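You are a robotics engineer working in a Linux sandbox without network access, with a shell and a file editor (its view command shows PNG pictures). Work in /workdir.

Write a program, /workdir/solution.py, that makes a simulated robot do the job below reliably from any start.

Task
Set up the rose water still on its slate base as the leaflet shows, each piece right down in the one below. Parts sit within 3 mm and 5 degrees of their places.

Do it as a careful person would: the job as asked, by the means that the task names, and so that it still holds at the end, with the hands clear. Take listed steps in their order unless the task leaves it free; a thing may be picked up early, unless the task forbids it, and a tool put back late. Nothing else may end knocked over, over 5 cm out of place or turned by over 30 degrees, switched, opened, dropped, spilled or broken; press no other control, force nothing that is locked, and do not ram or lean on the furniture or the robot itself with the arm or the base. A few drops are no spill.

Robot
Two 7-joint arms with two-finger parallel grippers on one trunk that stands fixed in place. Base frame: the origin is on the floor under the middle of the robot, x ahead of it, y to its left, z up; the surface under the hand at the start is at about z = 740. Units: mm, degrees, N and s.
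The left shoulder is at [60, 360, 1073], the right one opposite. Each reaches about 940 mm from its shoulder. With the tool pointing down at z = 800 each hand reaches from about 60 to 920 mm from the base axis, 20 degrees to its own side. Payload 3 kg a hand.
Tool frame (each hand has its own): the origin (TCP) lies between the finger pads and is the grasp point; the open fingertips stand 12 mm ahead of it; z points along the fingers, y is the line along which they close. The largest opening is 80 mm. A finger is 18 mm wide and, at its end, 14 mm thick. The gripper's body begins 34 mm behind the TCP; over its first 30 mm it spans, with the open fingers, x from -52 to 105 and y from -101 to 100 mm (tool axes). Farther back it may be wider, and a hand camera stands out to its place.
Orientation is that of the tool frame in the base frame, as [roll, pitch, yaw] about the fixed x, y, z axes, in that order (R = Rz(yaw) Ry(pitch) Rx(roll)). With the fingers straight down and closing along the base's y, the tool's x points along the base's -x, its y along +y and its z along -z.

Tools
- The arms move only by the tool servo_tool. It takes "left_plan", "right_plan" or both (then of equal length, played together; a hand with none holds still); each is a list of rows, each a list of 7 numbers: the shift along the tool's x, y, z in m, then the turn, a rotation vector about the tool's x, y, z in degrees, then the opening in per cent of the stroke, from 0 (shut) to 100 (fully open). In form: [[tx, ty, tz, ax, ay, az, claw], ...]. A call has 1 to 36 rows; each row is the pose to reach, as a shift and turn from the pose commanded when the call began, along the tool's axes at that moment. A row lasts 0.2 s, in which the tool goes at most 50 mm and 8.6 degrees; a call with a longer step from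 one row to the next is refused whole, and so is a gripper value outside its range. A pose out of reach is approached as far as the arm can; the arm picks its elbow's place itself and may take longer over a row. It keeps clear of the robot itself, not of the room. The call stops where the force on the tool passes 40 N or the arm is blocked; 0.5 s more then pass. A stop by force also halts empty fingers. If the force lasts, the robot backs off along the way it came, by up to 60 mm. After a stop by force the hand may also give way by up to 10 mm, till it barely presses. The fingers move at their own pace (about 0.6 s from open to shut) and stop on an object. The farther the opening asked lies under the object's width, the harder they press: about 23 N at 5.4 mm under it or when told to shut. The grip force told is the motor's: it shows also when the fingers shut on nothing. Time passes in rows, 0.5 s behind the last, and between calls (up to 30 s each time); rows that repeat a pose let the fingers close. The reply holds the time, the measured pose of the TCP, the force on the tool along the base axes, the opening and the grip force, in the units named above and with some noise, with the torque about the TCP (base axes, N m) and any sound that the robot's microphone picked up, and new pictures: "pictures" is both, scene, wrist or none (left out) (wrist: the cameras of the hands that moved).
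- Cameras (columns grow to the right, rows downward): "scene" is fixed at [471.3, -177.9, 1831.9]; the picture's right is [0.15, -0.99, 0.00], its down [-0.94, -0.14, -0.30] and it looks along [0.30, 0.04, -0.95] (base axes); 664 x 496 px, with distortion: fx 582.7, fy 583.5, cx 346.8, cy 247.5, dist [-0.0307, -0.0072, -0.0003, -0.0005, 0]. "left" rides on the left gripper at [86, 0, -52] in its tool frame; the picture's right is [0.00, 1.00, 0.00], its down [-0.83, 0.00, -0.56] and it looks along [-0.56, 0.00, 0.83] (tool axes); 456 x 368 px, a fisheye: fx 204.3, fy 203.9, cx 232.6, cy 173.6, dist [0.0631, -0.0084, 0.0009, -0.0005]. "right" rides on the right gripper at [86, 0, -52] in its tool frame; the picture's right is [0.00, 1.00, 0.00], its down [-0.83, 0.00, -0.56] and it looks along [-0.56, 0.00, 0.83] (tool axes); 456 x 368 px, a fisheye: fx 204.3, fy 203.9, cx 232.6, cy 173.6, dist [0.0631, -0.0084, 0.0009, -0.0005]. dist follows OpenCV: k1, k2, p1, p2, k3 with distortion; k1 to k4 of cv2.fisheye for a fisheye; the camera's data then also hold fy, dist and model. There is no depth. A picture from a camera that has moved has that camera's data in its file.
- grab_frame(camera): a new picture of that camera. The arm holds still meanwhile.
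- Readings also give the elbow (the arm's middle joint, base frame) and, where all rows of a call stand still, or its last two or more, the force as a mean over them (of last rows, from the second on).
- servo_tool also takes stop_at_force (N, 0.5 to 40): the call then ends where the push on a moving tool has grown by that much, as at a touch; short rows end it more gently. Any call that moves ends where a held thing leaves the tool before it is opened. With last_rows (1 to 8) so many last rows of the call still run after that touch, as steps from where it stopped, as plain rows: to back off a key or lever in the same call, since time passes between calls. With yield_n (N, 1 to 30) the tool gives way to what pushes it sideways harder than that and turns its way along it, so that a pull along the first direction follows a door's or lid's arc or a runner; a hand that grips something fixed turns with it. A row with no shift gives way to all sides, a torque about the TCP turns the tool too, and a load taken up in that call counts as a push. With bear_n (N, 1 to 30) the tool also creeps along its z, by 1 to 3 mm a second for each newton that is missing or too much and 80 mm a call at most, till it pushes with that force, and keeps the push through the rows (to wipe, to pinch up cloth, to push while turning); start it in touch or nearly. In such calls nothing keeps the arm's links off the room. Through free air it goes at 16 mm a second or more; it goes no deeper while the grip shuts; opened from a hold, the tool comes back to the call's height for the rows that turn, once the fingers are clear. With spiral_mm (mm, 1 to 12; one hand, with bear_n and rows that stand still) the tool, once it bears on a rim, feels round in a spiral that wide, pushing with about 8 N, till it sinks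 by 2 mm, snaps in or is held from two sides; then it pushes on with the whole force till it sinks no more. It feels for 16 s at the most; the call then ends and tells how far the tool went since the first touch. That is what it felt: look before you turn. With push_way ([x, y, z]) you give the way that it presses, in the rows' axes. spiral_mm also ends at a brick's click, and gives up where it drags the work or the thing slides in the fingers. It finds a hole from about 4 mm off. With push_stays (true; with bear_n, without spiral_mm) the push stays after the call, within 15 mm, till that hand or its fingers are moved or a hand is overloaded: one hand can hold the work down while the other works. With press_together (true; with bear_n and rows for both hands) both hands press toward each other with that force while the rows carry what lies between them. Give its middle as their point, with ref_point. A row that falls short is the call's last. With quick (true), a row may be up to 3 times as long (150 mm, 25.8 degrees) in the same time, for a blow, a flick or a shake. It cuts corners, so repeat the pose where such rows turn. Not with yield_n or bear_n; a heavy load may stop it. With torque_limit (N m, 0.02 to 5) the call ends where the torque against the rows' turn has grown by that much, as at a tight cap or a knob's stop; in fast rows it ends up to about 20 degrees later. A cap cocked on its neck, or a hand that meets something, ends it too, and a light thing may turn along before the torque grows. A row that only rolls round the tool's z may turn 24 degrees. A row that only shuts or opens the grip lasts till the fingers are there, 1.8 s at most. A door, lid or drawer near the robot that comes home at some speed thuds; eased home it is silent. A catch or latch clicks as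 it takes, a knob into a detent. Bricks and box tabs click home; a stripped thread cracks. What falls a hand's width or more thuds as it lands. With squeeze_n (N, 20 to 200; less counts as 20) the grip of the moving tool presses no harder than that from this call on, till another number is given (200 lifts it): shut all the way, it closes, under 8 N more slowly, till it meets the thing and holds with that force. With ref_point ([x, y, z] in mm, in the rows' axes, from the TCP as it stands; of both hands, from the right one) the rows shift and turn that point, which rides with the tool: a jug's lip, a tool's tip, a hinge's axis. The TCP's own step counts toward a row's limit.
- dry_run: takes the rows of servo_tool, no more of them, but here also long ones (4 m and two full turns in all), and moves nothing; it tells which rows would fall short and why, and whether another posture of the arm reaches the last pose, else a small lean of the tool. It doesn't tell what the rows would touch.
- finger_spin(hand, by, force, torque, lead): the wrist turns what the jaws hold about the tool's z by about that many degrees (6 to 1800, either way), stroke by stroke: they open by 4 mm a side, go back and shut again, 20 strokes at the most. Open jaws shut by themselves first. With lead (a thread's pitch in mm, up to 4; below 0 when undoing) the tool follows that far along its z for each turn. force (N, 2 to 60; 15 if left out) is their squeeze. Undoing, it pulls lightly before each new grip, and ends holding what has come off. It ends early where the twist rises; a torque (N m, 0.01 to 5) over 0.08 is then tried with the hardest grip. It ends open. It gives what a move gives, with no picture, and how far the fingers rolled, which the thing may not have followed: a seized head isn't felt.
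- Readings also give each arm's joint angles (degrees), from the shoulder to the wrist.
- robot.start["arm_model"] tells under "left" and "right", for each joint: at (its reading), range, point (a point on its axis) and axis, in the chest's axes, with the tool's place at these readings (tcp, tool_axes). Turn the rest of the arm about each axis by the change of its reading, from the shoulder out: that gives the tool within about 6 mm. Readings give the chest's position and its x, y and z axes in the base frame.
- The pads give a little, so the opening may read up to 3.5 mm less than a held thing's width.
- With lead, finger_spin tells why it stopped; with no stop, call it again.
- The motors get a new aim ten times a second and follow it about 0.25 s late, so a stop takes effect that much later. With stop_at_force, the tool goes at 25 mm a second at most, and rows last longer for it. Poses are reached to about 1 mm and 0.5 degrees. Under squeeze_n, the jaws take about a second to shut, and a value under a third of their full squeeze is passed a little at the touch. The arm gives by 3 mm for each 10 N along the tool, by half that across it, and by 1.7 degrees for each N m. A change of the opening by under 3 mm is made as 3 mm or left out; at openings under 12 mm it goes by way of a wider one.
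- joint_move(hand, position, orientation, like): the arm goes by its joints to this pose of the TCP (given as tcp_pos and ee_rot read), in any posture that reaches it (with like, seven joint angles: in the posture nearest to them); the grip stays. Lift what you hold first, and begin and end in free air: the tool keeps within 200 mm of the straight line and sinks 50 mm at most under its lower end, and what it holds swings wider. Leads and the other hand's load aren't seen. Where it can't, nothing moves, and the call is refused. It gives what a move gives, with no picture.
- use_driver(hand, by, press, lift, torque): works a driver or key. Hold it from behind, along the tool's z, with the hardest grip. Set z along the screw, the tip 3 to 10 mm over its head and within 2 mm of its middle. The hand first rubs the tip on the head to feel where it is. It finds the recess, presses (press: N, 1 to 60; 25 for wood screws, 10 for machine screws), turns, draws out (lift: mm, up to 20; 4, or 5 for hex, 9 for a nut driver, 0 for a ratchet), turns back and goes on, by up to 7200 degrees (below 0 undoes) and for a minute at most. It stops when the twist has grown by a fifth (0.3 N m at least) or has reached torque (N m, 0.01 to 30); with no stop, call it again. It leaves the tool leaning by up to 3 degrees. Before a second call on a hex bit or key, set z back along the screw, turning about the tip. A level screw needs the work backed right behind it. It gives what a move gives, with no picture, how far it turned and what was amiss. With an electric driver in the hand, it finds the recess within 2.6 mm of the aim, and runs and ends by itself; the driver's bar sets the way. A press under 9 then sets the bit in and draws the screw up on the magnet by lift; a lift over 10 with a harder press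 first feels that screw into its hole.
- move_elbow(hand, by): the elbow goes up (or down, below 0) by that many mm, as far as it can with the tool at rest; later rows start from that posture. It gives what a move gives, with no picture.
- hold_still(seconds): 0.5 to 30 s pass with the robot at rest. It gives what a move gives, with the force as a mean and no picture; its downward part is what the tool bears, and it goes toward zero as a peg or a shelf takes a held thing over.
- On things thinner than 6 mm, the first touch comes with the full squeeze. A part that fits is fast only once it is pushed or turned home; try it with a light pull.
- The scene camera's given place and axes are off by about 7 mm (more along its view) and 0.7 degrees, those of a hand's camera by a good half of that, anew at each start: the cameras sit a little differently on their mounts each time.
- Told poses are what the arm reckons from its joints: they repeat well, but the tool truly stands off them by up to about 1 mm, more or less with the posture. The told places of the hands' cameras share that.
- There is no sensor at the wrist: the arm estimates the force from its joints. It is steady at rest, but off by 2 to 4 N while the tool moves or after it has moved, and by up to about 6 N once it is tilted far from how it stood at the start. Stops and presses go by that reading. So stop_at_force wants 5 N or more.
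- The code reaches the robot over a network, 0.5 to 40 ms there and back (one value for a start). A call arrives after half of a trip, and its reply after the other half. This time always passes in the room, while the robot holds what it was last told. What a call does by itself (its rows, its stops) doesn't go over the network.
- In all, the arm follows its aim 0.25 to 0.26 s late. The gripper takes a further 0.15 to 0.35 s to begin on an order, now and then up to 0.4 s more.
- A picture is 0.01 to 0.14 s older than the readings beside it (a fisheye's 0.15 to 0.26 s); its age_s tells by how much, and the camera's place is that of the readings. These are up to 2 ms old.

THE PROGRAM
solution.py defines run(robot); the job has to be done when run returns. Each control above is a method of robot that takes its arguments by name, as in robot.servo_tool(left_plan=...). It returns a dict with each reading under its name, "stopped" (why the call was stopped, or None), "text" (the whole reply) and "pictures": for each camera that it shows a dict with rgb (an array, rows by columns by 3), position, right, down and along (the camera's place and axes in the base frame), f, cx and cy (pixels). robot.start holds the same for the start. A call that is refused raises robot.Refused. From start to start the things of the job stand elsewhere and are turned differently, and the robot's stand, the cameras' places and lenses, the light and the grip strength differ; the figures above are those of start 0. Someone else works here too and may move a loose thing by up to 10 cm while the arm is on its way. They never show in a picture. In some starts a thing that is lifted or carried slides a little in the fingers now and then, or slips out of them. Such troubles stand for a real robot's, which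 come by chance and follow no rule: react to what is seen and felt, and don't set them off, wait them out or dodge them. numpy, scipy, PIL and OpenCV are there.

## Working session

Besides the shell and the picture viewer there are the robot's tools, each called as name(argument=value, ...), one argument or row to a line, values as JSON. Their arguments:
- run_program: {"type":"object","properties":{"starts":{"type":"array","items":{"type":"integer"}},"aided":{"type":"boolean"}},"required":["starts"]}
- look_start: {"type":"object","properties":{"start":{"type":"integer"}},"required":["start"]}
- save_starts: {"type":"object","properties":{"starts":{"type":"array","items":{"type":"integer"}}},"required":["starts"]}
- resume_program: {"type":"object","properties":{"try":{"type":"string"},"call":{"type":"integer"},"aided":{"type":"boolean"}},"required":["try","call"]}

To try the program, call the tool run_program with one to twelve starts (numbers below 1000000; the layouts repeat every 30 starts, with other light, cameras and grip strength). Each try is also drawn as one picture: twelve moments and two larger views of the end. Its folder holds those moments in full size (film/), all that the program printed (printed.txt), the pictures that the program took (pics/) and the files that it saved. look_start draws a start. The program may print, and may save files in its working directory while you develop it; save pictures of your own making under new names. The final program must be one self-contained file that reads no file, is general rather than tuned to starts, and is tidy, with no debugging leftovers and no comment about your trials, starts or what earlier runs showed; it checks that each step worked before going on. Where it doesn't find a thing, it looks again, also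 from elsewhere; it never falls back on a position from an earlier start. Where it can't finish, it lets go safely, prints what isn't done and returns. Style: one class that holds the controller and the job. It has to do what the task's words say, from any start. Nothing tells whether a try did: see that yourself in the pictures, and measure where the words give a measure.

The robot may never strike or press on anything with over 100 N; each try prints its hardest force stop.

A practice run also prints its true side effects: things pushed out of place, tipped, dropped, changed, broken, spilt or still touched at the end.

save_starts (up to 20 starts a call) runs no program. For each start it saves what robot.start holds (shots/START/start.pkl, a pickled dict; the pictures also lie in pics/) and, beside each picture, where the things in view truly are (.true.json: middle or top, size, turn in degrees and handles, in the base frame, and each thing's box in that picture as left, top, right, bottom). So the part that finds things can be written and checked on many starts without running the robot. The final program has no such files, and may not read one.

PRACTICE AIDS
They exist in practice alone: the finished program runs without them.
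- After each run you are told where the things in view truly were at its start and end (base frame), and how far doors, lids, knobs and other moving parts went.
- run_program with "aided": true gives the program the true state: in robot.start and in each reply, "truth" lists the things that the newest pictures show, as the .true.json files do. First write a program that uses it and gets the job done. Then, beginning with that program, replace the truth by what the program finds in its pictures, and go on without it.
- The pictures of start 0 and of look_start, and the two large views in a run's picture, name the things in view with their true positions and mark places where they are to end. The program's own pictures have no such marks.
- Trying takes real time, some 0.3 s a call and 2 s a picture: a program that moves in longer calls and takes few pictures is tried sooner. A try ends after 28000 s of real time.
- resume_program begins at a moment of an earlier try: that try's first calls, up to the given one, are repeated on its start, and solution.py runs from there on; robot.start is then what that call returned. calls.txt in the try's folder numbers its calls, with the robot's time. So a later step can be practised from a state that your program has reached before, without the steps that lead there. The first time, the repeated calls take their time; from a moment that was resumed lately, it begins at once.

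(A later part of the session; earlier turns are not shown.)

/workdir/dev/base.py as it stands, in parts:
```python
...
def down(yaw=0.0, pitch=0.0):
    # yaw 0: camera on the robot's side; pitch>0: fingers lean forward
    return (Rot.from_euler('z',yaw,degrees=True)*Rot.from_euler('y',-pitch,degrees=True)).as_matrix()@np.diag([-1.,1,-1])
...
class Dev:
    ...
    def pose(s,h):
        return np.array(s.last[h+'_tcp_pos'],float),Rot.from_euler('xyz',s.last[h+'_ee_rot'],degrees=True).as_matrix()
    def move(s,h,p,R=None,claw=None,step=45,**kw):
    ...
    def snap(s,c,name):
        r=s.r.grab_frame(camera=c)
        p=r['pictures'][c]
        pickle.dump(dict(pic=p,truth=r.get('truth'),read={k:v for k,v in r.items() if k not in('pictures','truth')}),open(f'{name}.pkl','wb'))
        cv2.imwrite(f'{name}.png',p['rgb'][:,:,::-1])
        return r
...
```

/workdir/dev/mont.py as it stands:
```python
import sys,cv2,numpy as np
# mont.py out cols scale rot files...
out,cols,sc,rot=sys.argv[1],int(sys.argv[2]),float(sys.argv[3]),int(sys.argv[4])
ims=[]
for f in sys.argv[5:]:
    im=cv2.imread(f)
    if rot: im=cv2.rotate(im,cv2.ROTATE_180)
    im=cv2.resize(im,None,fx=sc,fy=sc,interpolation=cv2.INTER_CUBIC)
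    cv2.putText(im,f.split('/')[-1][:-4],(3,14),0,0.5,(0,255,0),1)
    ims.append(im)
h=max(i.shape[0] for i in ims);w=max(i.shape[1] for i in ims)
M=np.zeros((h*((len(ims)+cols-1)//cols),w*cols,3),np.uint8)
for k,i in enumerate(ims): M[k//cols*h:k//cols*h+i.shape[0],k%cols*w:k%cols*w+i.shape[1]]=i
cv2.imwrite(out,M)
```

run_program(
  starts=[4],
  aided=true,
)

```text
start 4: the program ran to its end; ended at 107 s after 99 calls; force stops 0; side effects: none; picture: runs/005_start4/film.png
truly, at the start (base frame, mm): slate base middle [727.0, 127.0, 754.0], turned -96.0 degrees; tea light middle [877.0, 199.0, 748.0], turned 24.0 degrees; stove sleeve middle [591.0, 233.0, 762.0], turned -45.0 degrees; copper boiler middle [603.0, 345.0, 786.0], turned 79.0 degrees; petal column middle [909.0, 301.0, 768.0], turned 93.0 degrees; onion head middle [777.0, 318.0, 770.0], turned 104.0 degrees; rose water bottle middle [590.0, 41.0, 782.0], turned -25.0 degrees; coil cooler middle [601.0, 135.0, 792.0], turned 3.0 degrees; swan neck pipe middle [776.0, -137.0, 802.0], turned -109.0 degrees; cooler block middle [630.0, -85.0, 753.0], turned -90.0 degrees; pipe rest middle [776.0, -137.0, 777.0], turned -109.0 degrees; name plate middle [660.0, 600.0, 765.0], turned -90.0 degrees; plate block middle [660.0, 600.0, 750.0], turned -90.0 degrees
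truly, at the end (base frame, mm): slate base middle [727.0, 127.0, 754.0], turned -96.0 degrees; tea light middle [877.0, 199.0, 748.0], turned 24.0 degrees; stove sleeve middle [591.0, 233.0, 762.0], turned -45.0 degrees; copper boiler middle [603.0, 345.0, 786.0], turned 79.0 degrees; petal column middle [909.0, 301.0, 768.0], turned 93.0 degrees; onion head middle [777.0, 318.0, 770.0], turned 104.0 degrees; rose water bottle middle [590.0, 41.0, 782.0], turned -25.0 degrees; coil cooler middle [601.0, 135.0, 792.0], turned 3.0 degrees; swan neck pipe middle [776.0, -137.0, 802.0], turned -109.0 degrees; cooler block middle [630.0, -85.0, 753.0], turned -90.0 degrees; pipe rest middle [776.0, -137.0, 777.0], turned -109.0 degrees; leaflet middle [948.0, -61.0, 873.0], turned -89.0 degrees; name plate middle [660.0, 600.0, 765.0], turned -90.0 degrees; plate block middle [660.0, 600.0, 750.0], turned -90.0 degrees; rose head middle [651.0, 706.0, 788.0], turned -50.0 degrees; glass dome middle [800.0, 655.0, 822.0], turned -90.0 degrees
short left [np.float64(650.0), np.float64(41.0), 870.0] 47.48357610795552
short left [np.float64(909.0), np.float64(301.0), 960] 51.386476820268626
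short left [np.float64(969.0), np.float64(301.0), 870] 141.36742906341615
short left [np.float64(909.0), np.float64(301.0), 850] 110.45623567730345
short left [np.float64(909.0), np.float64(301.0), 960] 49.9980999638986
short left [np.float64(877.0), np.float64(199.0), 960] 39.714732782684095
short left [np.float64(937.0), np.float64(199.0), 870] 127.75578264798814
short left [np.float64(877.0), np.float64(199.0), 850] 98.01270325830215
short left [np.float64(877.0), np.float64(199.0), 960] 38.26238361628824
```

```bash
cd /workdir; R=runs/005_start4; python3 dev/mont.py pics/m.png 3 1.45 1 $R/sleeve_{top,obl,side}.png $R/cooler_{top,obl,side}.png $R/bottle_{top,obl,side}.png $R/boiler_{top,obl,side}.png;  python3 dev/mont.py pics/m2.png 3 1.45 1 $R/petal_{top,obl}.png $R/onion_{top,obl}.png $R/tea_obl.png $R/slate_{top,obl}.png $R/pipe_{top,obl,side}.png $R/block_{top,obl}.png
```

```text
(no output)
```

View /workdir/pics/m.png

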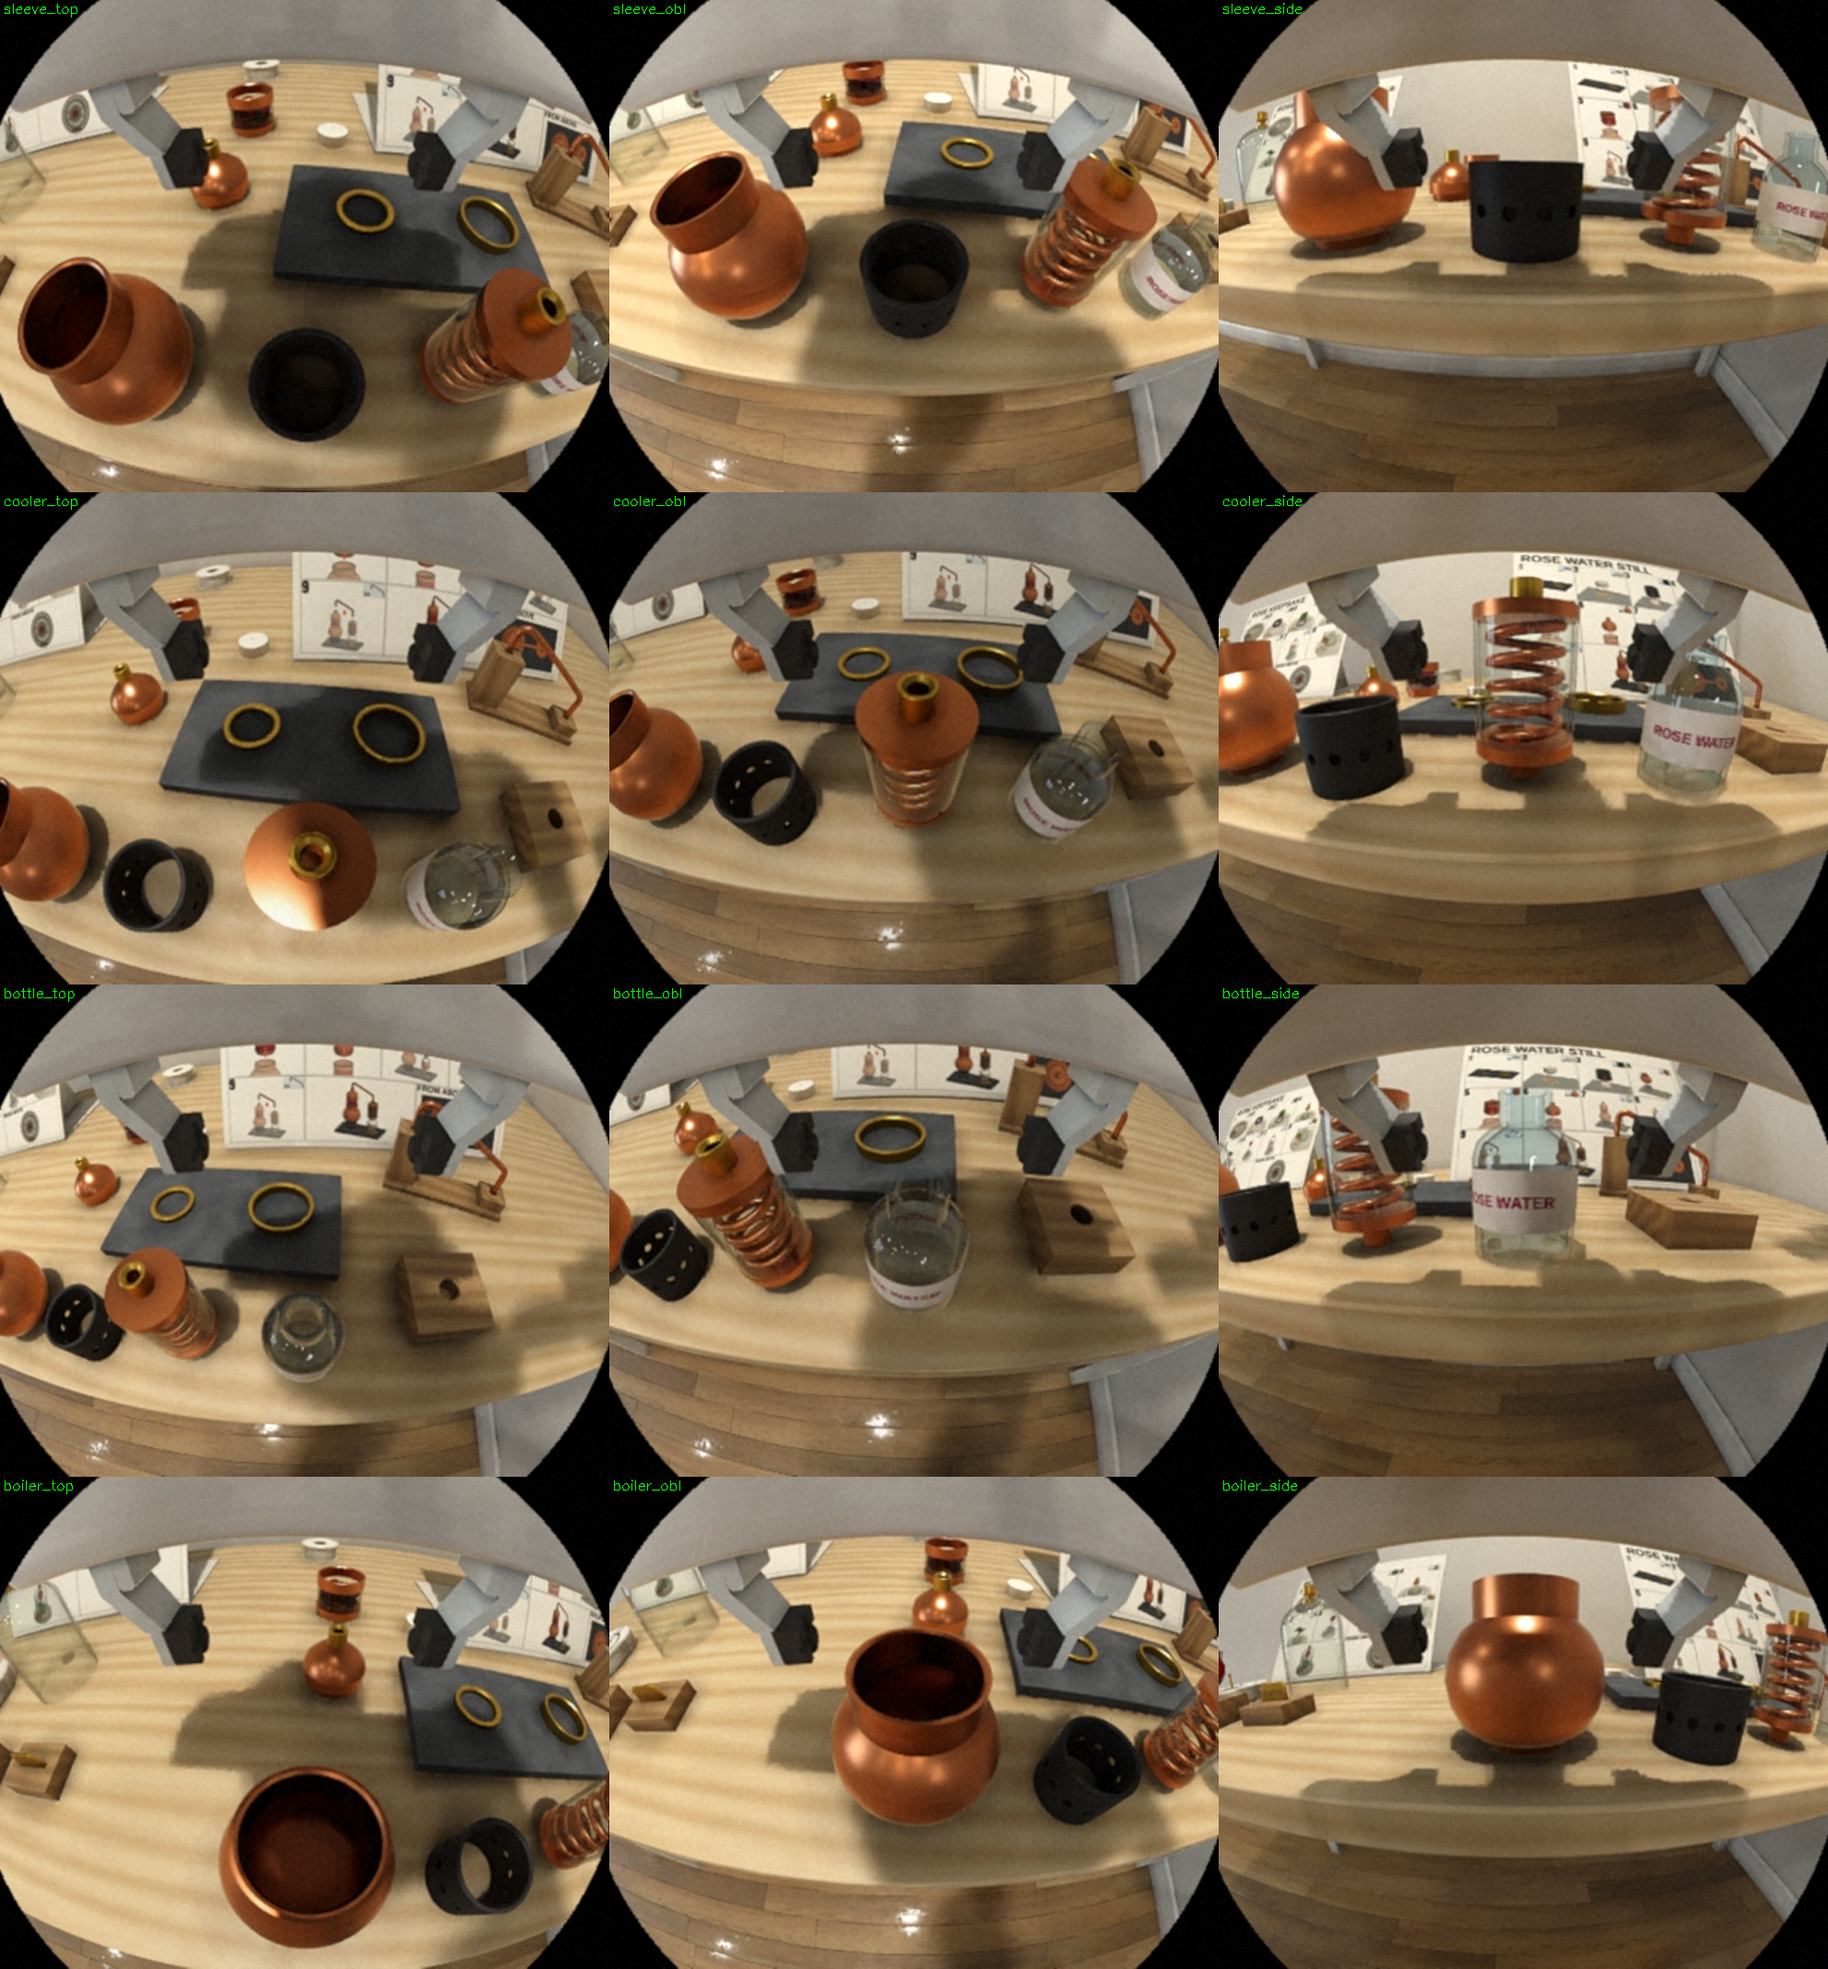

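View /workdir/pics/m2.png

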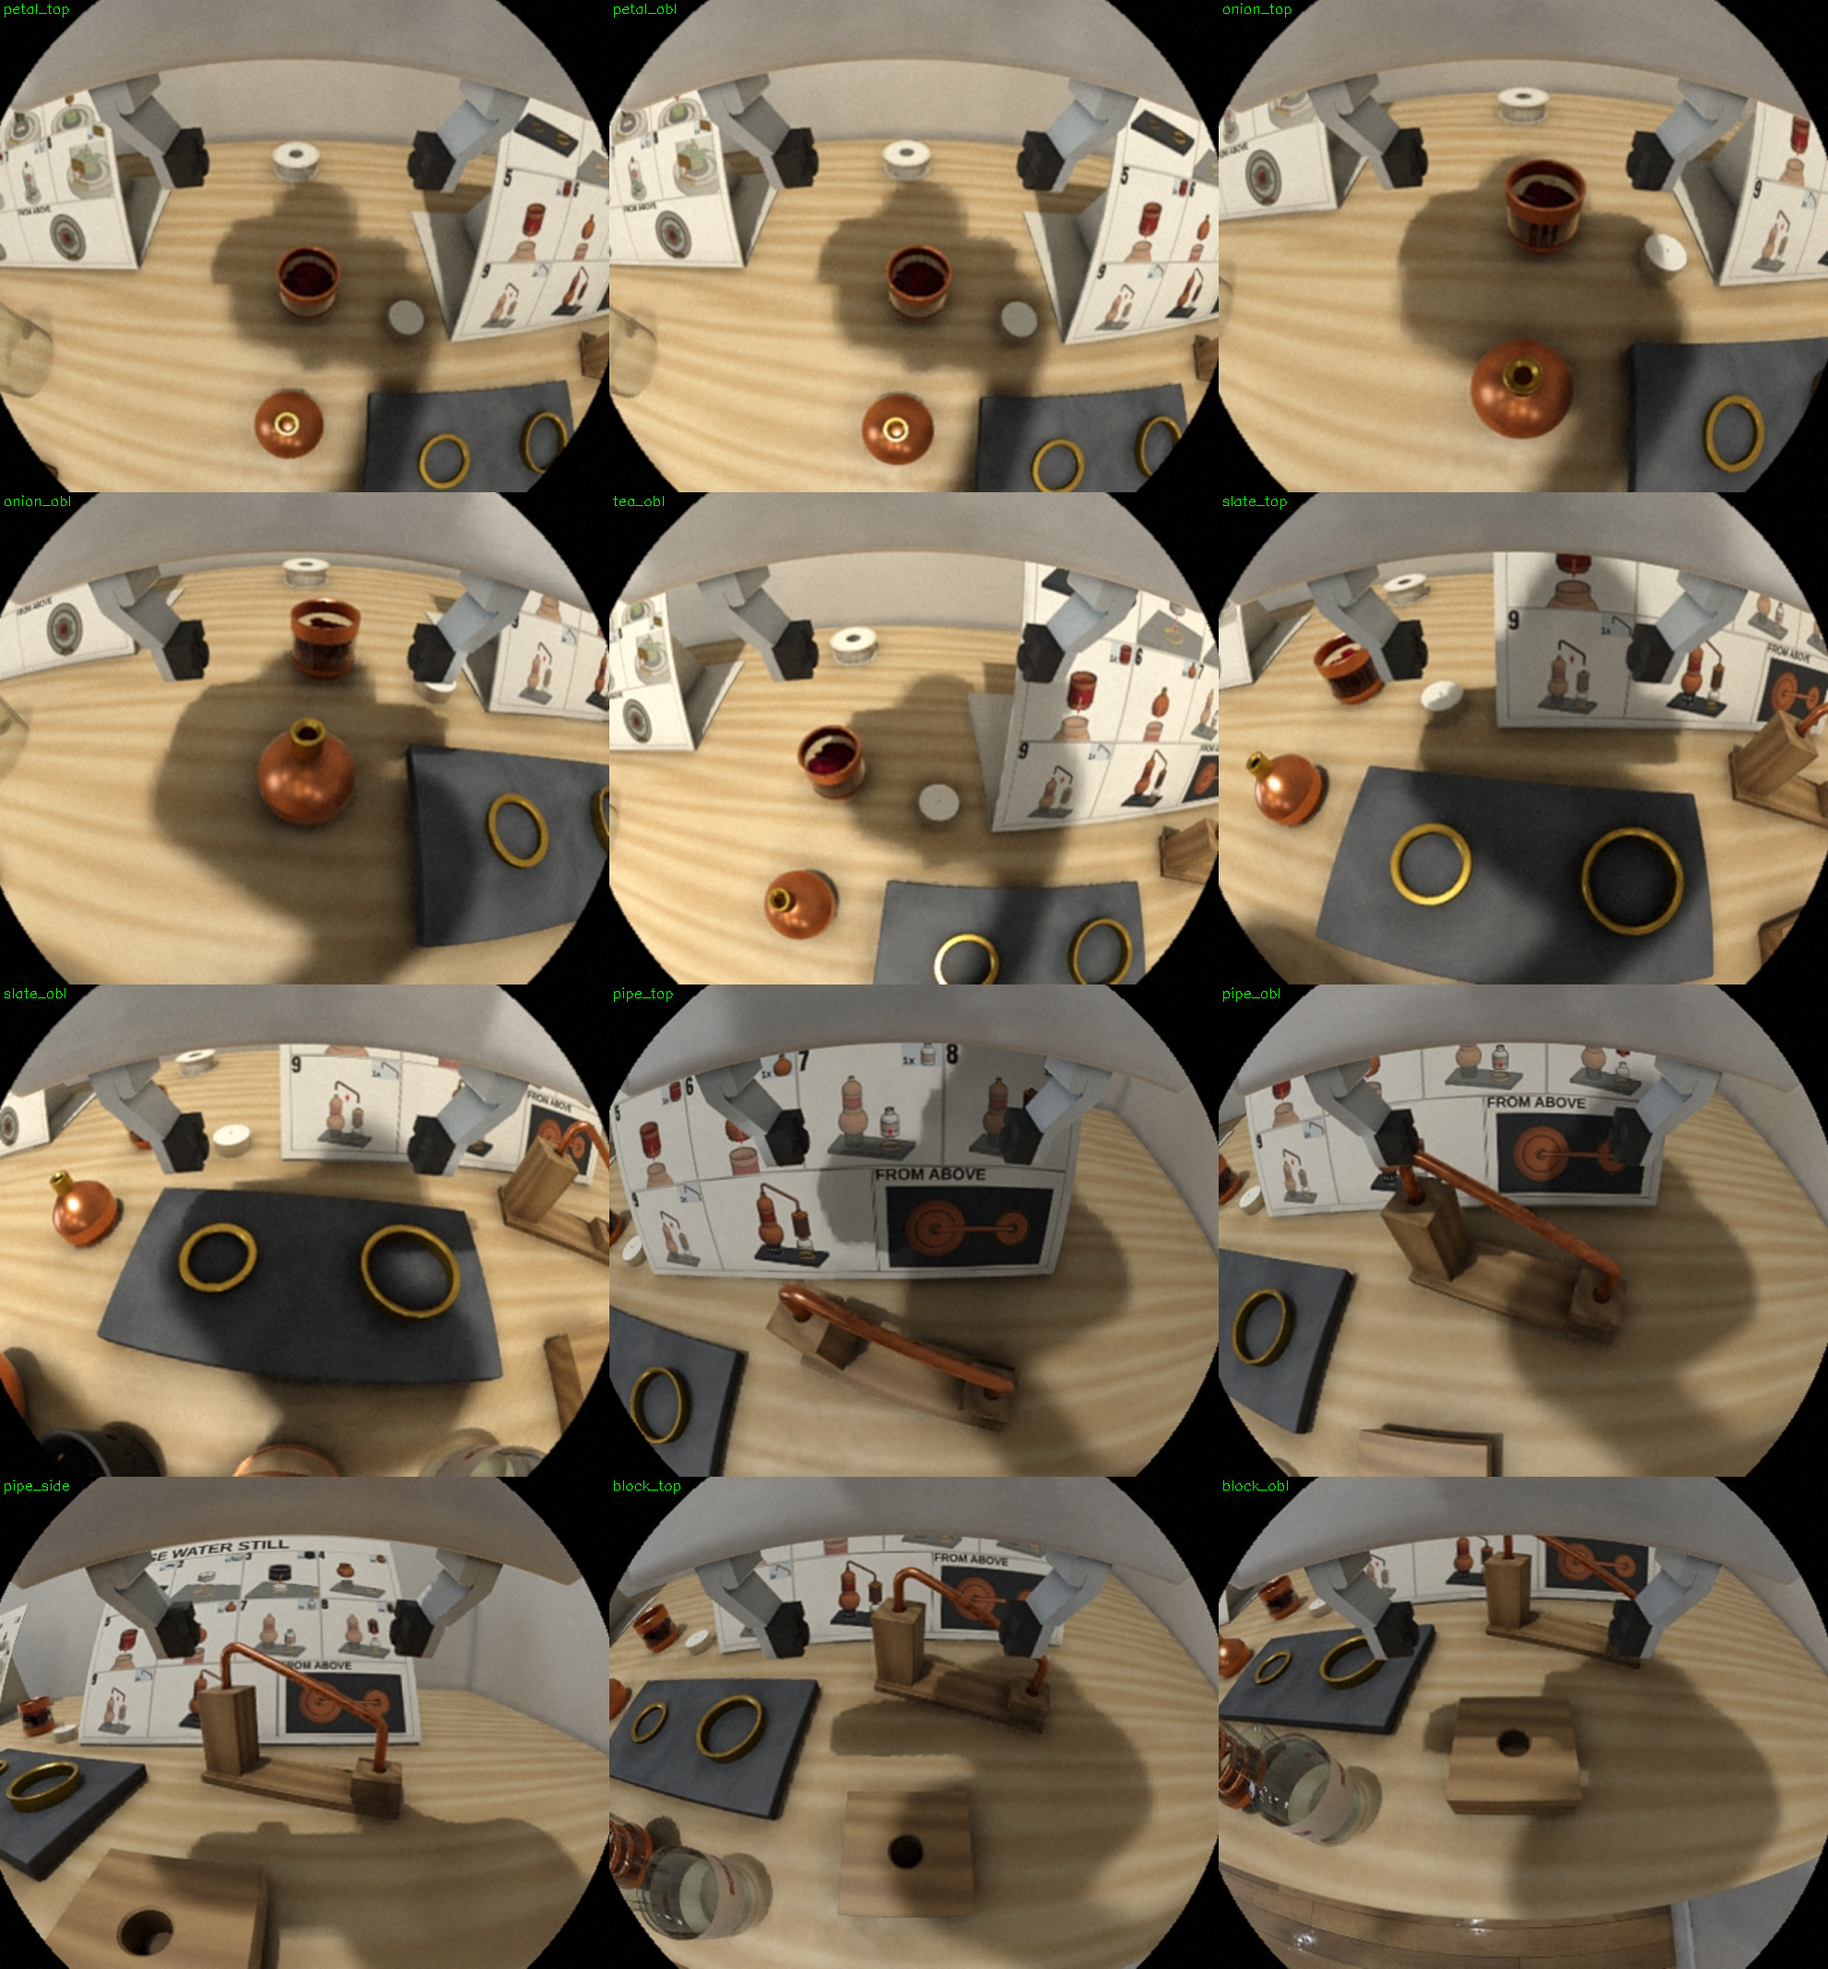

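```bash
cd /workdir; python3 -c "import torch" ; python3 -c "import matplotlib; print('mpl')"; python3 -c "import numba"; cat > dev/chk.py <<'E'
import pickle,glob,numpy as np
from scipy.spatial.transform import Rotation as Rot
np.set_printoptions(precision=3,suppress=True,linewidth=150)
d=pickle.load(open('runs/005_start4/boiler_top.pkl','rb'));print(d['read'],{k:v for k,v in d['pic'].items() if k!='rgb'})
for s in range(8):
    d=pickle.load(open(f'shots/{s}/start.pkl','rb'))
    for h in('left','right'):
        p=d['pictures'][h];R=Rot.from_euler('xyz',d[h+'_ee_rot'],degrees=True).as_matrix()
        print(s,h,R.T@(p['position']-d[h+'_tcp_pos']),R.T@p['right'],R.T@p['along'],p['f'],p['fy'],p['cx'],p['cy'],p['dist'],p['rgb'].shape)
E
python3 dev/chk.py
```

```text
{'stopped': None, 'text': 'taken', 'taken': ''} {'position': array([576.9, 343.9, 929.3]), 'right': array([-0.002,  1.   ,  0.002]), 'down': array([0.828, 0.001, 0.561]), 'along': array([ 0.561,  0.002, -0.828]), 'f': 204.3, 'cx': 232.6, 'cy': 173.6, 'fy': 203.9, 'dist': array([ 0.063, -0.008,  0.001, -0.001]), 'model': 'fisheye', 'age_s': 0.246}
0 left [ 86.    1.1 -52.3] [-0.002  1.    -0.001] [-0.562 -0.001  0.827] 204.3 203.9 232.6 173.6 [ 0.063 -0.008  0.001 -0.001] (368, 456, 3)
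0 right [ 86.3   0.5 -51.6] [-0.002  1.    -0.   ] [-0.562 -0.001  0.827] 204.3 203.9 232.6 173.6 [ 0.063 -0.008  0.001 -0.001] (368, 456, 3)
1 left [ 85.4   1.  -52.3] [-0.001  1.    -0.001] [-0.562  0.     0.827] 204.3 203.9 232.6 173.6 [ 0.063 -0.008  0.001 -0.001] (368, 456, 3)
1 right [ 86.2   0.3 -51.7] [0.    1.    0.001] [-0.562 -0.     0.827] 204.3 203.9 232.6 173.6 [ 0.063 -0.008  0.001 -0.001] (368, 456, 3)
2 left [ 85.509  -0.709 -52.251] [ 0.001  1.    -0.   ] [-0.56   0.001  0.828] 204.3 203.9 232.6 173.6 [ 0.063 -0.008  0.001 -0.001] (368, 456, 3)
2 right [ 86.   -0.2 -51.8] [ 0.001  1.    -0.001] [-0.561  0.001  0.828] 204.3 203.9 232.6 173.6 [ 0.063 -0.008  0.001 -0.001] (368, 456, 3)
3 left [ 85.491  -0.158 -52.051] [-0.  1. -0.] [-0.562 -0.     0.827] 204.3 203.9 232.6 173.6 [ 0.063 -0.008  0.001 -0.001] (368, 456, 3)
3 right [ 85.9   0.2 -51.6] [-0.001  1.    -0.   ] [-0.563 -0.     0.826] 204.3 203.9 232.6 173.6 [ 0.063 -0.008  0.001 -0.001] (368, 456, 3)
4 left [ 85.798  -1.25  -52.2  ] [ 0.     1.    -0.002] [-0.562  0.002  0.827] 204.3 203.9 232.6 173.6 [ 0.063 -0.008  0.001 -0.001] (368, 456, 3)
4 right [ 86.   -0.6 -51.7] [-0.     1.    -0.002] [-0.562  0.001  0.827] 204.3 203.9 232.6 173.6 [ 0.063 -0.008  0.001 -0.001] (368, 456, 3)
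5 left [ 87.3   0.4 -52. ] [-0.001  1.    -0.001] [-0.562  0.     0.827] 204.3 203.9 232.6 173.6 [ 0.063 -0.008  0.001 -0.001] (368, 456, 3)
5 right [ 86.9   0.5 -51.8] [-0.001  1.    -0.001] [-0.562  0.     0.827] 204.3 203.9 232.6 173.6 [ 0.063 -0.008  0.001 -0.001] (368, 456, 3)
6 left [ 86.909  -1.1   -52.352] [-0.     1.    -0.001] [-0.564  0.001  0.826] 204.3 203.9 232.6 173.6 [ 0.063 -0.008  0.001 -0.001] (368, 456, 3)
6 right [ 86.3  -0.6 -51.9] [-0.     1.    -0.001] [-0.564  0.001  0.826] 204.3 203.9 232.6 173.6 [ 0.063 -0.008  0.001 -0.001] (368, 456, 3)
7 left [ 87.2     0.061 -52.1  ] [-0.001  1.    -0.001] [-0.563  0.     0.827] 204.3 203.9 232.6 173.6 [ 0.063 -0.008  0.001 -0.001] (368, 456, 3)
7 right [ 86.6  -0.  -51.9] [-0.  1. -0.] [-0.562  0.     0.827] 204.3 203.9 232.6 173.6 [ 0.063 -0.008  0.001 -0.001] (368, 456, 3)Traceback (most recent call last):
  File "<string>", line 1, in <module>
    import torch
ModuleNotFoundError: No module named 'torch'
Traceback (most recent call last):
  File "<string>", line 1, in <module>
    import matplotlib; print('mpl')
    ^^^^^^^^^^^^^^^^^
ModuleNotFoundError: No module named 'matplotlib'
Traceback (most recent call last):
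  File "<string>", line 1, in <module>
    import numba
ModuleNotFoundError: No module named 'numba'
```

```bash
cd /workdir; cat > dev/geo.py <<'E'
import numpy as np, cv2, pickle
from scipy.spatial.transform import Rotation as Rot
np.set_printoptions(precision=2,suppress=True,linewidth=160)
def load(f):
    d=pickle.load(open(f,'rb')); return d
def campose(p,corr=None):
    R=np.array([p['right'],p['down'],p['along']],float).T
    U,_,V=np.linalg.svd(R);R=U@V
    c=np.array(p['position'],float)
    if corr is not None:
        c=c+R@corr[:3]; R=R@Rot.from_rotvec(corr[3:],degrees=True).as_matrix()
    return c,R
def project(p,P,corr=None):
    c,R=campose(p,corr)
    q=(np.asarray(P,float)-c)@R
    k=p['dist']
    if p['model']=='fisheye':
        r=np.hypot(q[...,0],q[...,1])+1e-9; t=np.arctan2(r,q[...,2]);t2=t*t
        s=t*(1+t2*(k[0]+t2*(k[1]+t2*(k[2]+t2*k[3]))))/r
        x,y=q[...,0]*s,q[...,1]*s
    else:
        a,b=q[...,0]/q[...,2],q[...,1]/q[...,2];r2=a*a+b*b;g=1+r2*(k[0]+r2*(k[1]+r2*k[4]))
        x=a*g+2*k[2]*a*b+k[3]*(r2+2*a*a);y=b*g+k[2]*(r2+2*b*b)+2*k[3]*a*b
    return np.stack([x*p['f']+p['cx'],y*p['fy']+p['cy']],-1)
def plane_view(p,o,u,v,ur,vr,sc,corr=None,grid=10):
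    U,V=np.meshgrid(np.arange(ur[0],ur[1],1/sc),np.arange(vr[1],vr[0],-1/sc))
    P=np.array(o,float)+U[...,None]*np.array(u)+V[...,None]*np.array(v)
    uv=project(p,P,corr).astype(np.float32)
    im=cv2.remap(p['rgb'][:,:,::-1].copy(),uv[...,0],uv[...,1],cv2.INTER_CUBIC)
    im=(255*(im/255.)**0.75).astype(np.uint8)
    if grid:
        for a in range(int(np.ceil(ur[0]/grid))*grid,int(ur[1]),grid):
            x=int(round((a-ur[0])*sc));im[::4,x]=(255,255,0);cv2.putText(im,str(a),(x-8,12),0,0.35,(255,0,0))
        for b in range(int(np.ceil(vr[0]/grid))*grid,int(vr[1]),grid):
            y=min(int(round((vr[1]-b)*sc)),im.shape[0]-1);im[y,::4]=(255,255,0);cv2.putText(im,str(b),(0,y-2),0,0.35,(255,0,0))
    return im
def side_view(p,c,ur,vr,sc,corr=None):
    cam,_=campose(p,corr);d=np.array(c,float)-cam;d[2]=0;D=np.linalg.norm(d);d/=D
    im=plane_view(p,c,[d[1],-d[0],0],[0,0,1],ur,vr,sc,corr)
    cv2.putText(im,'D%.0f H%.0f'%(D,cam[2]-c[2]),(30,30),0,0.5,(0,0,255))
    return im
def tile(ims,cols):
    h=max(i.shape[0] for i in ims);w=max(i.shape[1] for i in ims)
    M=np.zeros((h*((len(ims)+cols-1)//cols),w*cols,3),np.uint8)
    for k,i in enumerate(ims): M[k//cols*h:k//cols*h+i.shape[0],k%cols*w:k%cols*w+i.shape[1]]=i
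    return M
E
cat > dev/a1.py <<'E'
from geo import *
R='../runs/005_start4/'
ims=[]
for f,c in (('sleeve_side',(591,233,740)),('cooler_side',(601,135,740)),('bottle_side',(590,41,740)),('boiler_side',(603,345,740)),('sleeve_side',(603,345,740)),('bottle_side',(601,135,740))):
    ims.append(side_view(load(R+f+'.pkl')['pic'],c,(-52,52),(-15,115),5))
cv2.imwrite('../pics/m.png',tile(ims,3))
E
cd dev; python3 a1.py
```

```text
(no output)
```

View /workdir/pics/m.png

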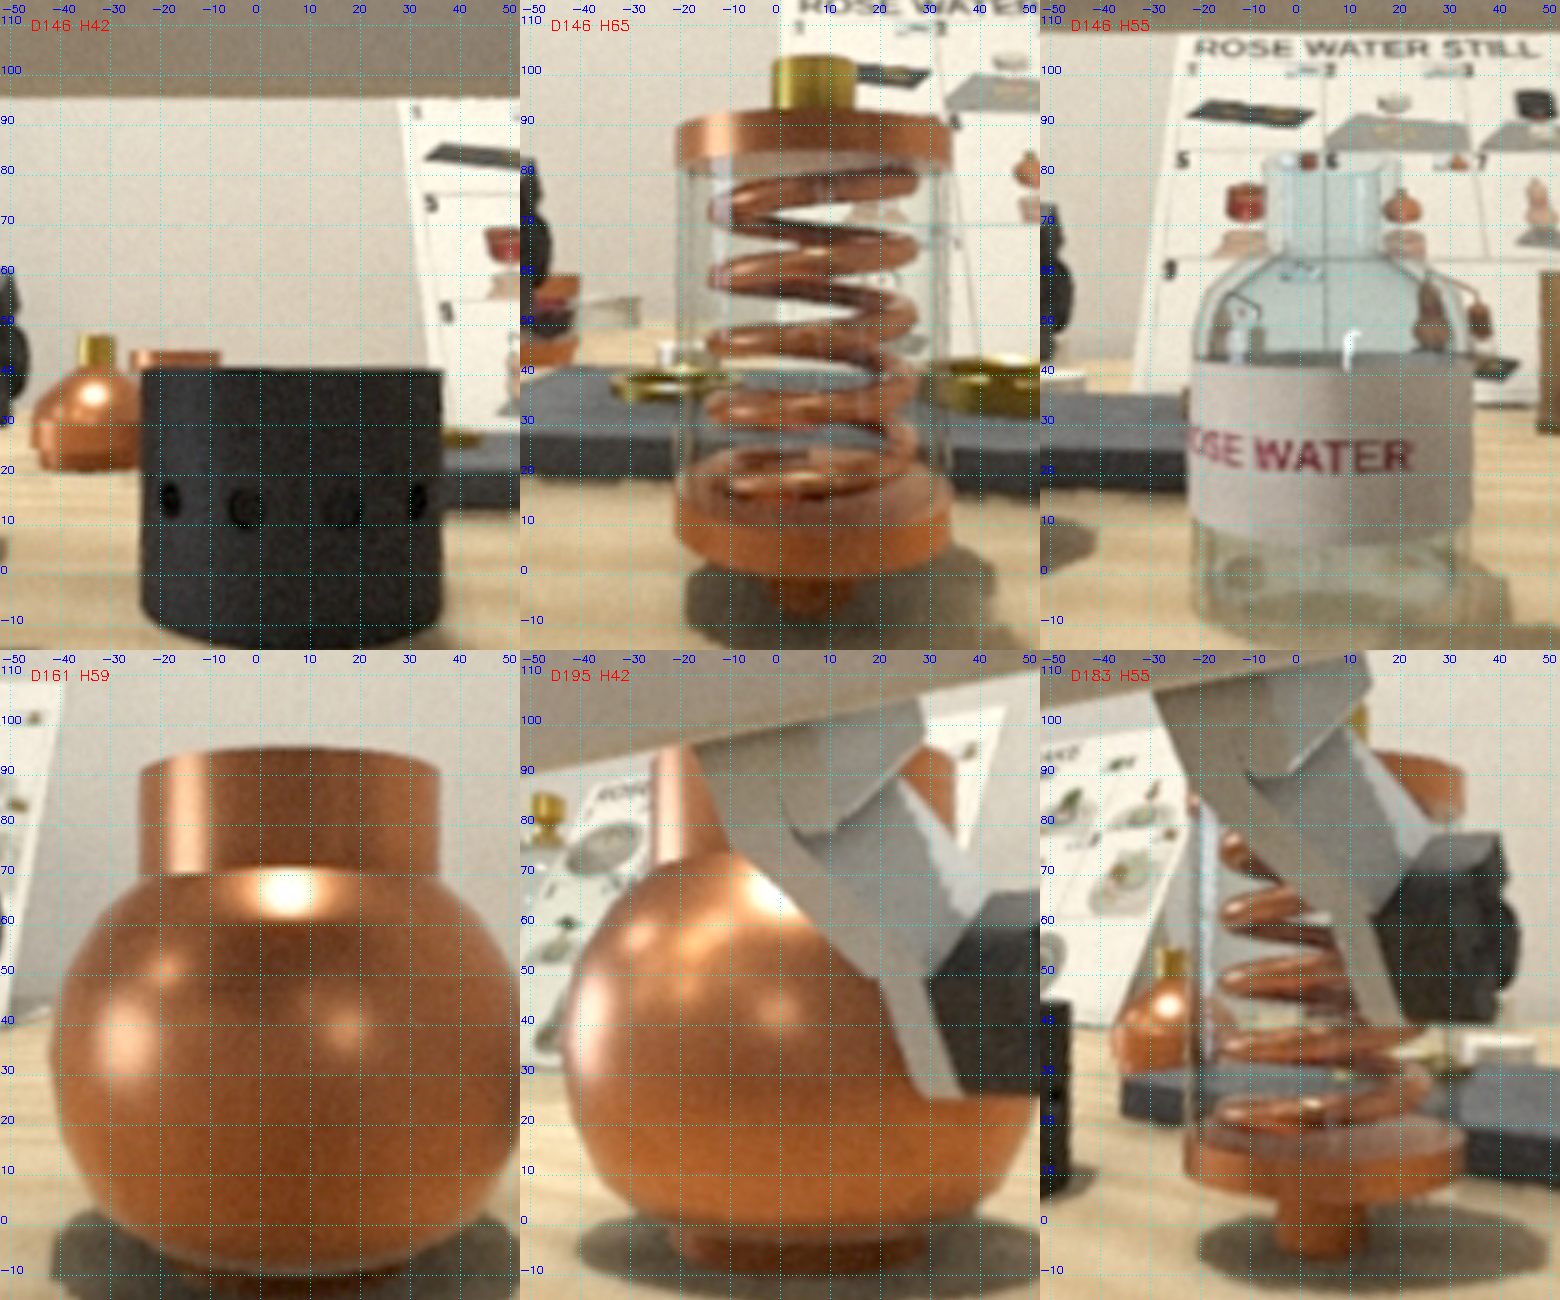

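```bash
cd /workdir; python3 - <<'E'
s=open('dev/base.py').read()
s=s.replace("read={k:v for k,v in r.items() if k not in('pictures','truth')})","read={k:v for k,v in s.last.items() if k not in('pictures','truth')})")
open('dev/base.py','w').write(s)
E
cat dev/base.py > solution.py; cat >> solution.py <<'E'
def run(robot):
    d=Dev(robot)
    T={t['name']:t for t in robot.start['truth']}
    h='left'
    def at(c,off,z,yaw,pitch=0):
        a=np.radians(yaw)
        return [c[0]+off*np.cos(a),c[1]+off*np.sin(a),z],down(yaw,pitch)
    def shots(n,tag,c=None,yaws=(0,-70,70),top=None):
        c=np.array(T[n]['centre']) if c is None else c
        top=top or T[n]['foot_top_z'][1]
        p,R=d.pose(h)
        d.move(h,[p[0],p[1],900])
        for k,yaw in enumerate(yaws):
            d.move(h,*at(c,0,880,yaw))
            d.move(h,*at(c,70 if k else 20,max(top+18,825),yaw)); d.snap(h,f'{tag}_{k}')
            d.move(h,*at(c,0,880,yaw))
    d.move('right',[500,-400,1050],down())
    for n,tag in (('stove sleeve','sleeve'),('petal column','petal'),('copper boiler','boiler'),('onion head','onion'),('tea light','tea'),('rose water bottle','bottle')):
        shots(n,tag)
    shots('slate base','small',c=np.array([776,60,0]))
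    # lift each and look at it with the other hand
    def side(tag,hv,p,yaw):
        d.move(hv,p,down(yaw,40)); d.snap(hv,tag)
    for n,tag,dz in (('stove sleeve','sleeve',8),('petal column','petal',2),('copper boiler','boiler',6),('onion head','onion',3),('tea light','tea',3),('rose water bottle','bottle',2)):
        c=np.array(T[n]['centre']);top=T[n]['foot_top_z'][1]
        d.move(h,[c[0],c[1],900],down(0),claw=100)
        d.move(h,[c[0],c[1],top-dz],step=20)
        r=d.move(h,[c[0],c[1],top-dz],claw=0,squeeze_n=30)
        d.last=robot.servo_tool(left_plan=[[0,0,0,0,0,0,0]]*4)
        print(tag,'gap',d.last['left_finger_gap'],d.last['left_gripper_force'],d.last['left_contact_force'],d.last['left_tcp_pos'])
        d.snap(h,tag+'_grip')
        d.move(h,[c[0],c[1],950],step=20)
        d.move(h,[600,60,1000],down(90),step=30)
        d.last=robot.hold_still(seconds=0.5)
        print(tag,'lifted',d.last['left_finger_gap'],d.last['left_contact_force'])
        d.snap(h,tag+'_hand')
        H=top-740
        d.move('right',[480,-180,1000+dz-H*0.5],down(45,35))
        d.move('right',[520,-45,1000+dz-H*0.7],down(52,48)); r=d.snap('right',tag+'_far'); print([t for t in r['truth'] if t['name']==n])
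        d.move('right',[450,-200,1000],down(45,35))
        d.move(h,[c[0],c[1],950],down(0),step=30)
        d.move(h,[c[0],c[1],top-dz+0.5],step=15)
        d.move(h,[c[0],c[1],top-dz+0.5],claw=100); d.move(h,[c[0],c[1],top-dz+0.5])
        d.move(h,[c[0],c[1],900])
    d.move(h,[550,350,1000],down())
    h='right'
    d.move(h,[600,-200,1000],down())
    c=np.array(T['swan neck pipe']['centre'])
    d.move(h,[c[0]-40,c[1],875],down(0,25));d.snap(h,'pipe_0')
    d.move(h,[c[0]-40,c[1],920],down(0,0))
    shots('swan neck pipe','pipe1',yaws=(0,82,-98))
    shots('slate base','large',c=np.array([776,-62,0]),yaws=(0,60))
    d.move(h,[600,-200,1000],down())
E
```

```text
(no output)
```

run_program(
  starts=[9],
  aided=true,
)

```text
start 9: the program ran to its end; ended at 325 s after 228 calls; force stops 7, the hardest at 89 N; side effects: none; picture: runs/006_start9/film.png
truly, at the start (base frame, mm): slate base middle [776.0, 10.0, 754.0], turned -90.0 degrees; tea light middle [667.0, 21.0, 748.0], turned -79.0 degrees; stove sleeve middle [622.0, 133.0, 762.0], turned -92.0 degrees; copper boiler middle [641.0, 381.0, 786.0], turned 104.0 degrees; petal column middle [630.0, 209.0, 768.0], turned -90.0 degrees; onion head middle [732.0, 247.0, 770.0], turned -105.0 degrees; rose water bottle middle [575.0, -36.0, 782.0], turned -149.0 degrees; coil cooler middle [833.0, -180.0, 792.0], turned -99.0 degrees; swan neck pipe middle [750.0, -218.0, 802.0], turned -98.0 degrees; cooler block middle [630.0, -185.0, 753.0], turned -90.0 degrees; name plate middle [660.0, 500.0, 765.0], turned -90.0 degrees; plate block middle [660.0, 500.0, 750.0], turned -90.0 degrees; rose head middle [651.0, 606.0, 788.0], turned -50.0 degrees; glass dome middle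 [800.0, 555.0, 822.0], turned -90.0 degrees; pipe rest middle [750.0, -218.0, 777.0], turned -98.0 degrees; rose block middle [650.0, 605.0, 755.0], turned -90.0 degrees
truly, at the end (base frame, mm): slate base middle [776.0, 10.0, 754.0], turned -90.0 degrees; tea light middle [665.0, 33.0, 748.0], turned -66.0 degrees; stove sleeve middle [617.0, 125.0, 762.0], turned -100.0 degrees; copper boiler middle [641.0, 381.0, 786.0], turned 104.0 degrees; petal column middle [634.0, 237.0, 770.0], turned -109.0 degrees; onion head middle [732.0, 247.0, 770.0], turned -105.0 degrees; rose water bottle middle [631.0, -108.0, 783.0], turned -145.0 degrees; coil cooler middle [833.0, -180.0, 792.0], turned -99.0 degrees; swan neck pipe middle [750.0, -218.0, 802.0], turned -98.0 degrees; cooler block middle [630.0, -185.0, 753.0], turned -90.0 degrees; pipe rest middle [750.0, -218.0, 777.0], turned -98.0 degrees; name plate middle [660.0, 500.0, 765.0], turned -90.0 degrees; plate block middle [660.0, 500.0, 750.0], turned -90.0 degrees; rose head middle [651.0, 606.0, 788.0], turned -50.0 degrees; rose block middle [650.0, 605.0, 755.0], turned -90.0 degrees; glass dome middle [800.0, 555.0, 822.0], turned -90.0 degrees
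 [618.0, 205.0, 769.0], 'size': [59.0, 59.0, 56.0], 'yaw': -113.0, 'tilt': 90, 'foot_top_z': [735.0, 803.0]}]
stopped stopped in row 12 (left hand): the force on the tool passed its limit at 44 N (the readings are from after the stop); the commanded pose is now the measured one
short left [np.float64(630.0), np.float64(209.0), 794.5] 16.18085288234212
stopped stopped in row 2 (left hand): the force on the tool passed its limit at 44 N (the readings are from after the stop); the commanded pose is now the measured one
short left [np.float64(630.0), np.float64(209.0), 794.5] 15.92011306492515
short left [np.float64(630.0), np.float64(209.0), 794.5] 11.423659658795815
short left [np.float64(630.0), np.float64(209.0), 900] 9.230384607371416
boiler gap 58.3 21.1 [-1.7, 0.7, 0.4] [641.3, 380.6, 826.3]
boiler lifted 58.3 [-0.3, 1.9, -2.9]
[{'name': 'copper boiler', 'centre': [600.0, 61.0, 960.0], 'size': [92.0, 90.0, 92.0], 'yaw': -166.0, 'tilt': 0, 'foot_top_z': [913.0, 1006.0]}]
onion gap 16.2 21.0 [0.8, 0.7, 2.3] [732.7, 246.9, 798.4]
onion lifted 16.2 [-0.5, 1.6, -0.9]
[{'name': 'onion head', 'centre': [600.0, 59.0, 971.0], 'size': [59.0, 59.0, 60.0], 'yaw': -15.0, 'tilt': 0, 'foot_top_z': [941.0, 1002.0]}]
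tea gap 36.4 20.8 [-0.1, 1.0, 1.9] [666.8, 21.2, 753.6]
stopped stopped in row 4 (left hand): the held thing left the tool; the commanded pose is now the measured one
short left [600, 60, 1000] 68.26602375999352
tea lifted 0.0 [-0.4, 0.7, 0.2]
[{'name': 'tea light', 'centre': [662.0, 28.0, 748.0], 'size': [38.0, 38.0, 16.0], 'yaw': -65.0, 'tilt': 0, 'foot_top_z': [740.0, 756.0]}]
short left [np.float64(667.0), np.float64(21.0), 753.5] 14.551288602732017
stopped stopped in row 2 (left hand): the force on the tool passed its limit at 56 N (the readings are from after the stop); the commanded pose is now the measured one
short left [np.float64(667.0), np.float64(21.0), 753.5] 15.289865924853668
stopped stopped in row 2 (left hand): the force on the tool passed its limit at 40 N (the readings are from after the stop); the commanded pose is now the measured one
short left [np.float64(667.0), np.float64(21.0), 753.5] 15.140343457134637
bottle gap 0.0 13.4 [-0.7, 0.5, 1.2] [575.2, -36.0, 822.9]
bottle lifted 0.0 [-1.6, 0.0, 0.5]
[{'name': 'rose water bottle', 'centre': [631.0, -108.0, 783.0], 'size': [54.0, 54.0, 85.0], 'yaw': -145.0, 'tilt': 0, 'foot_top_z': [740.0, 825.0]}]
short right [np.float64(811.0), np.float64(-1.3782217350892978), 825] 39.186449051834714
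```

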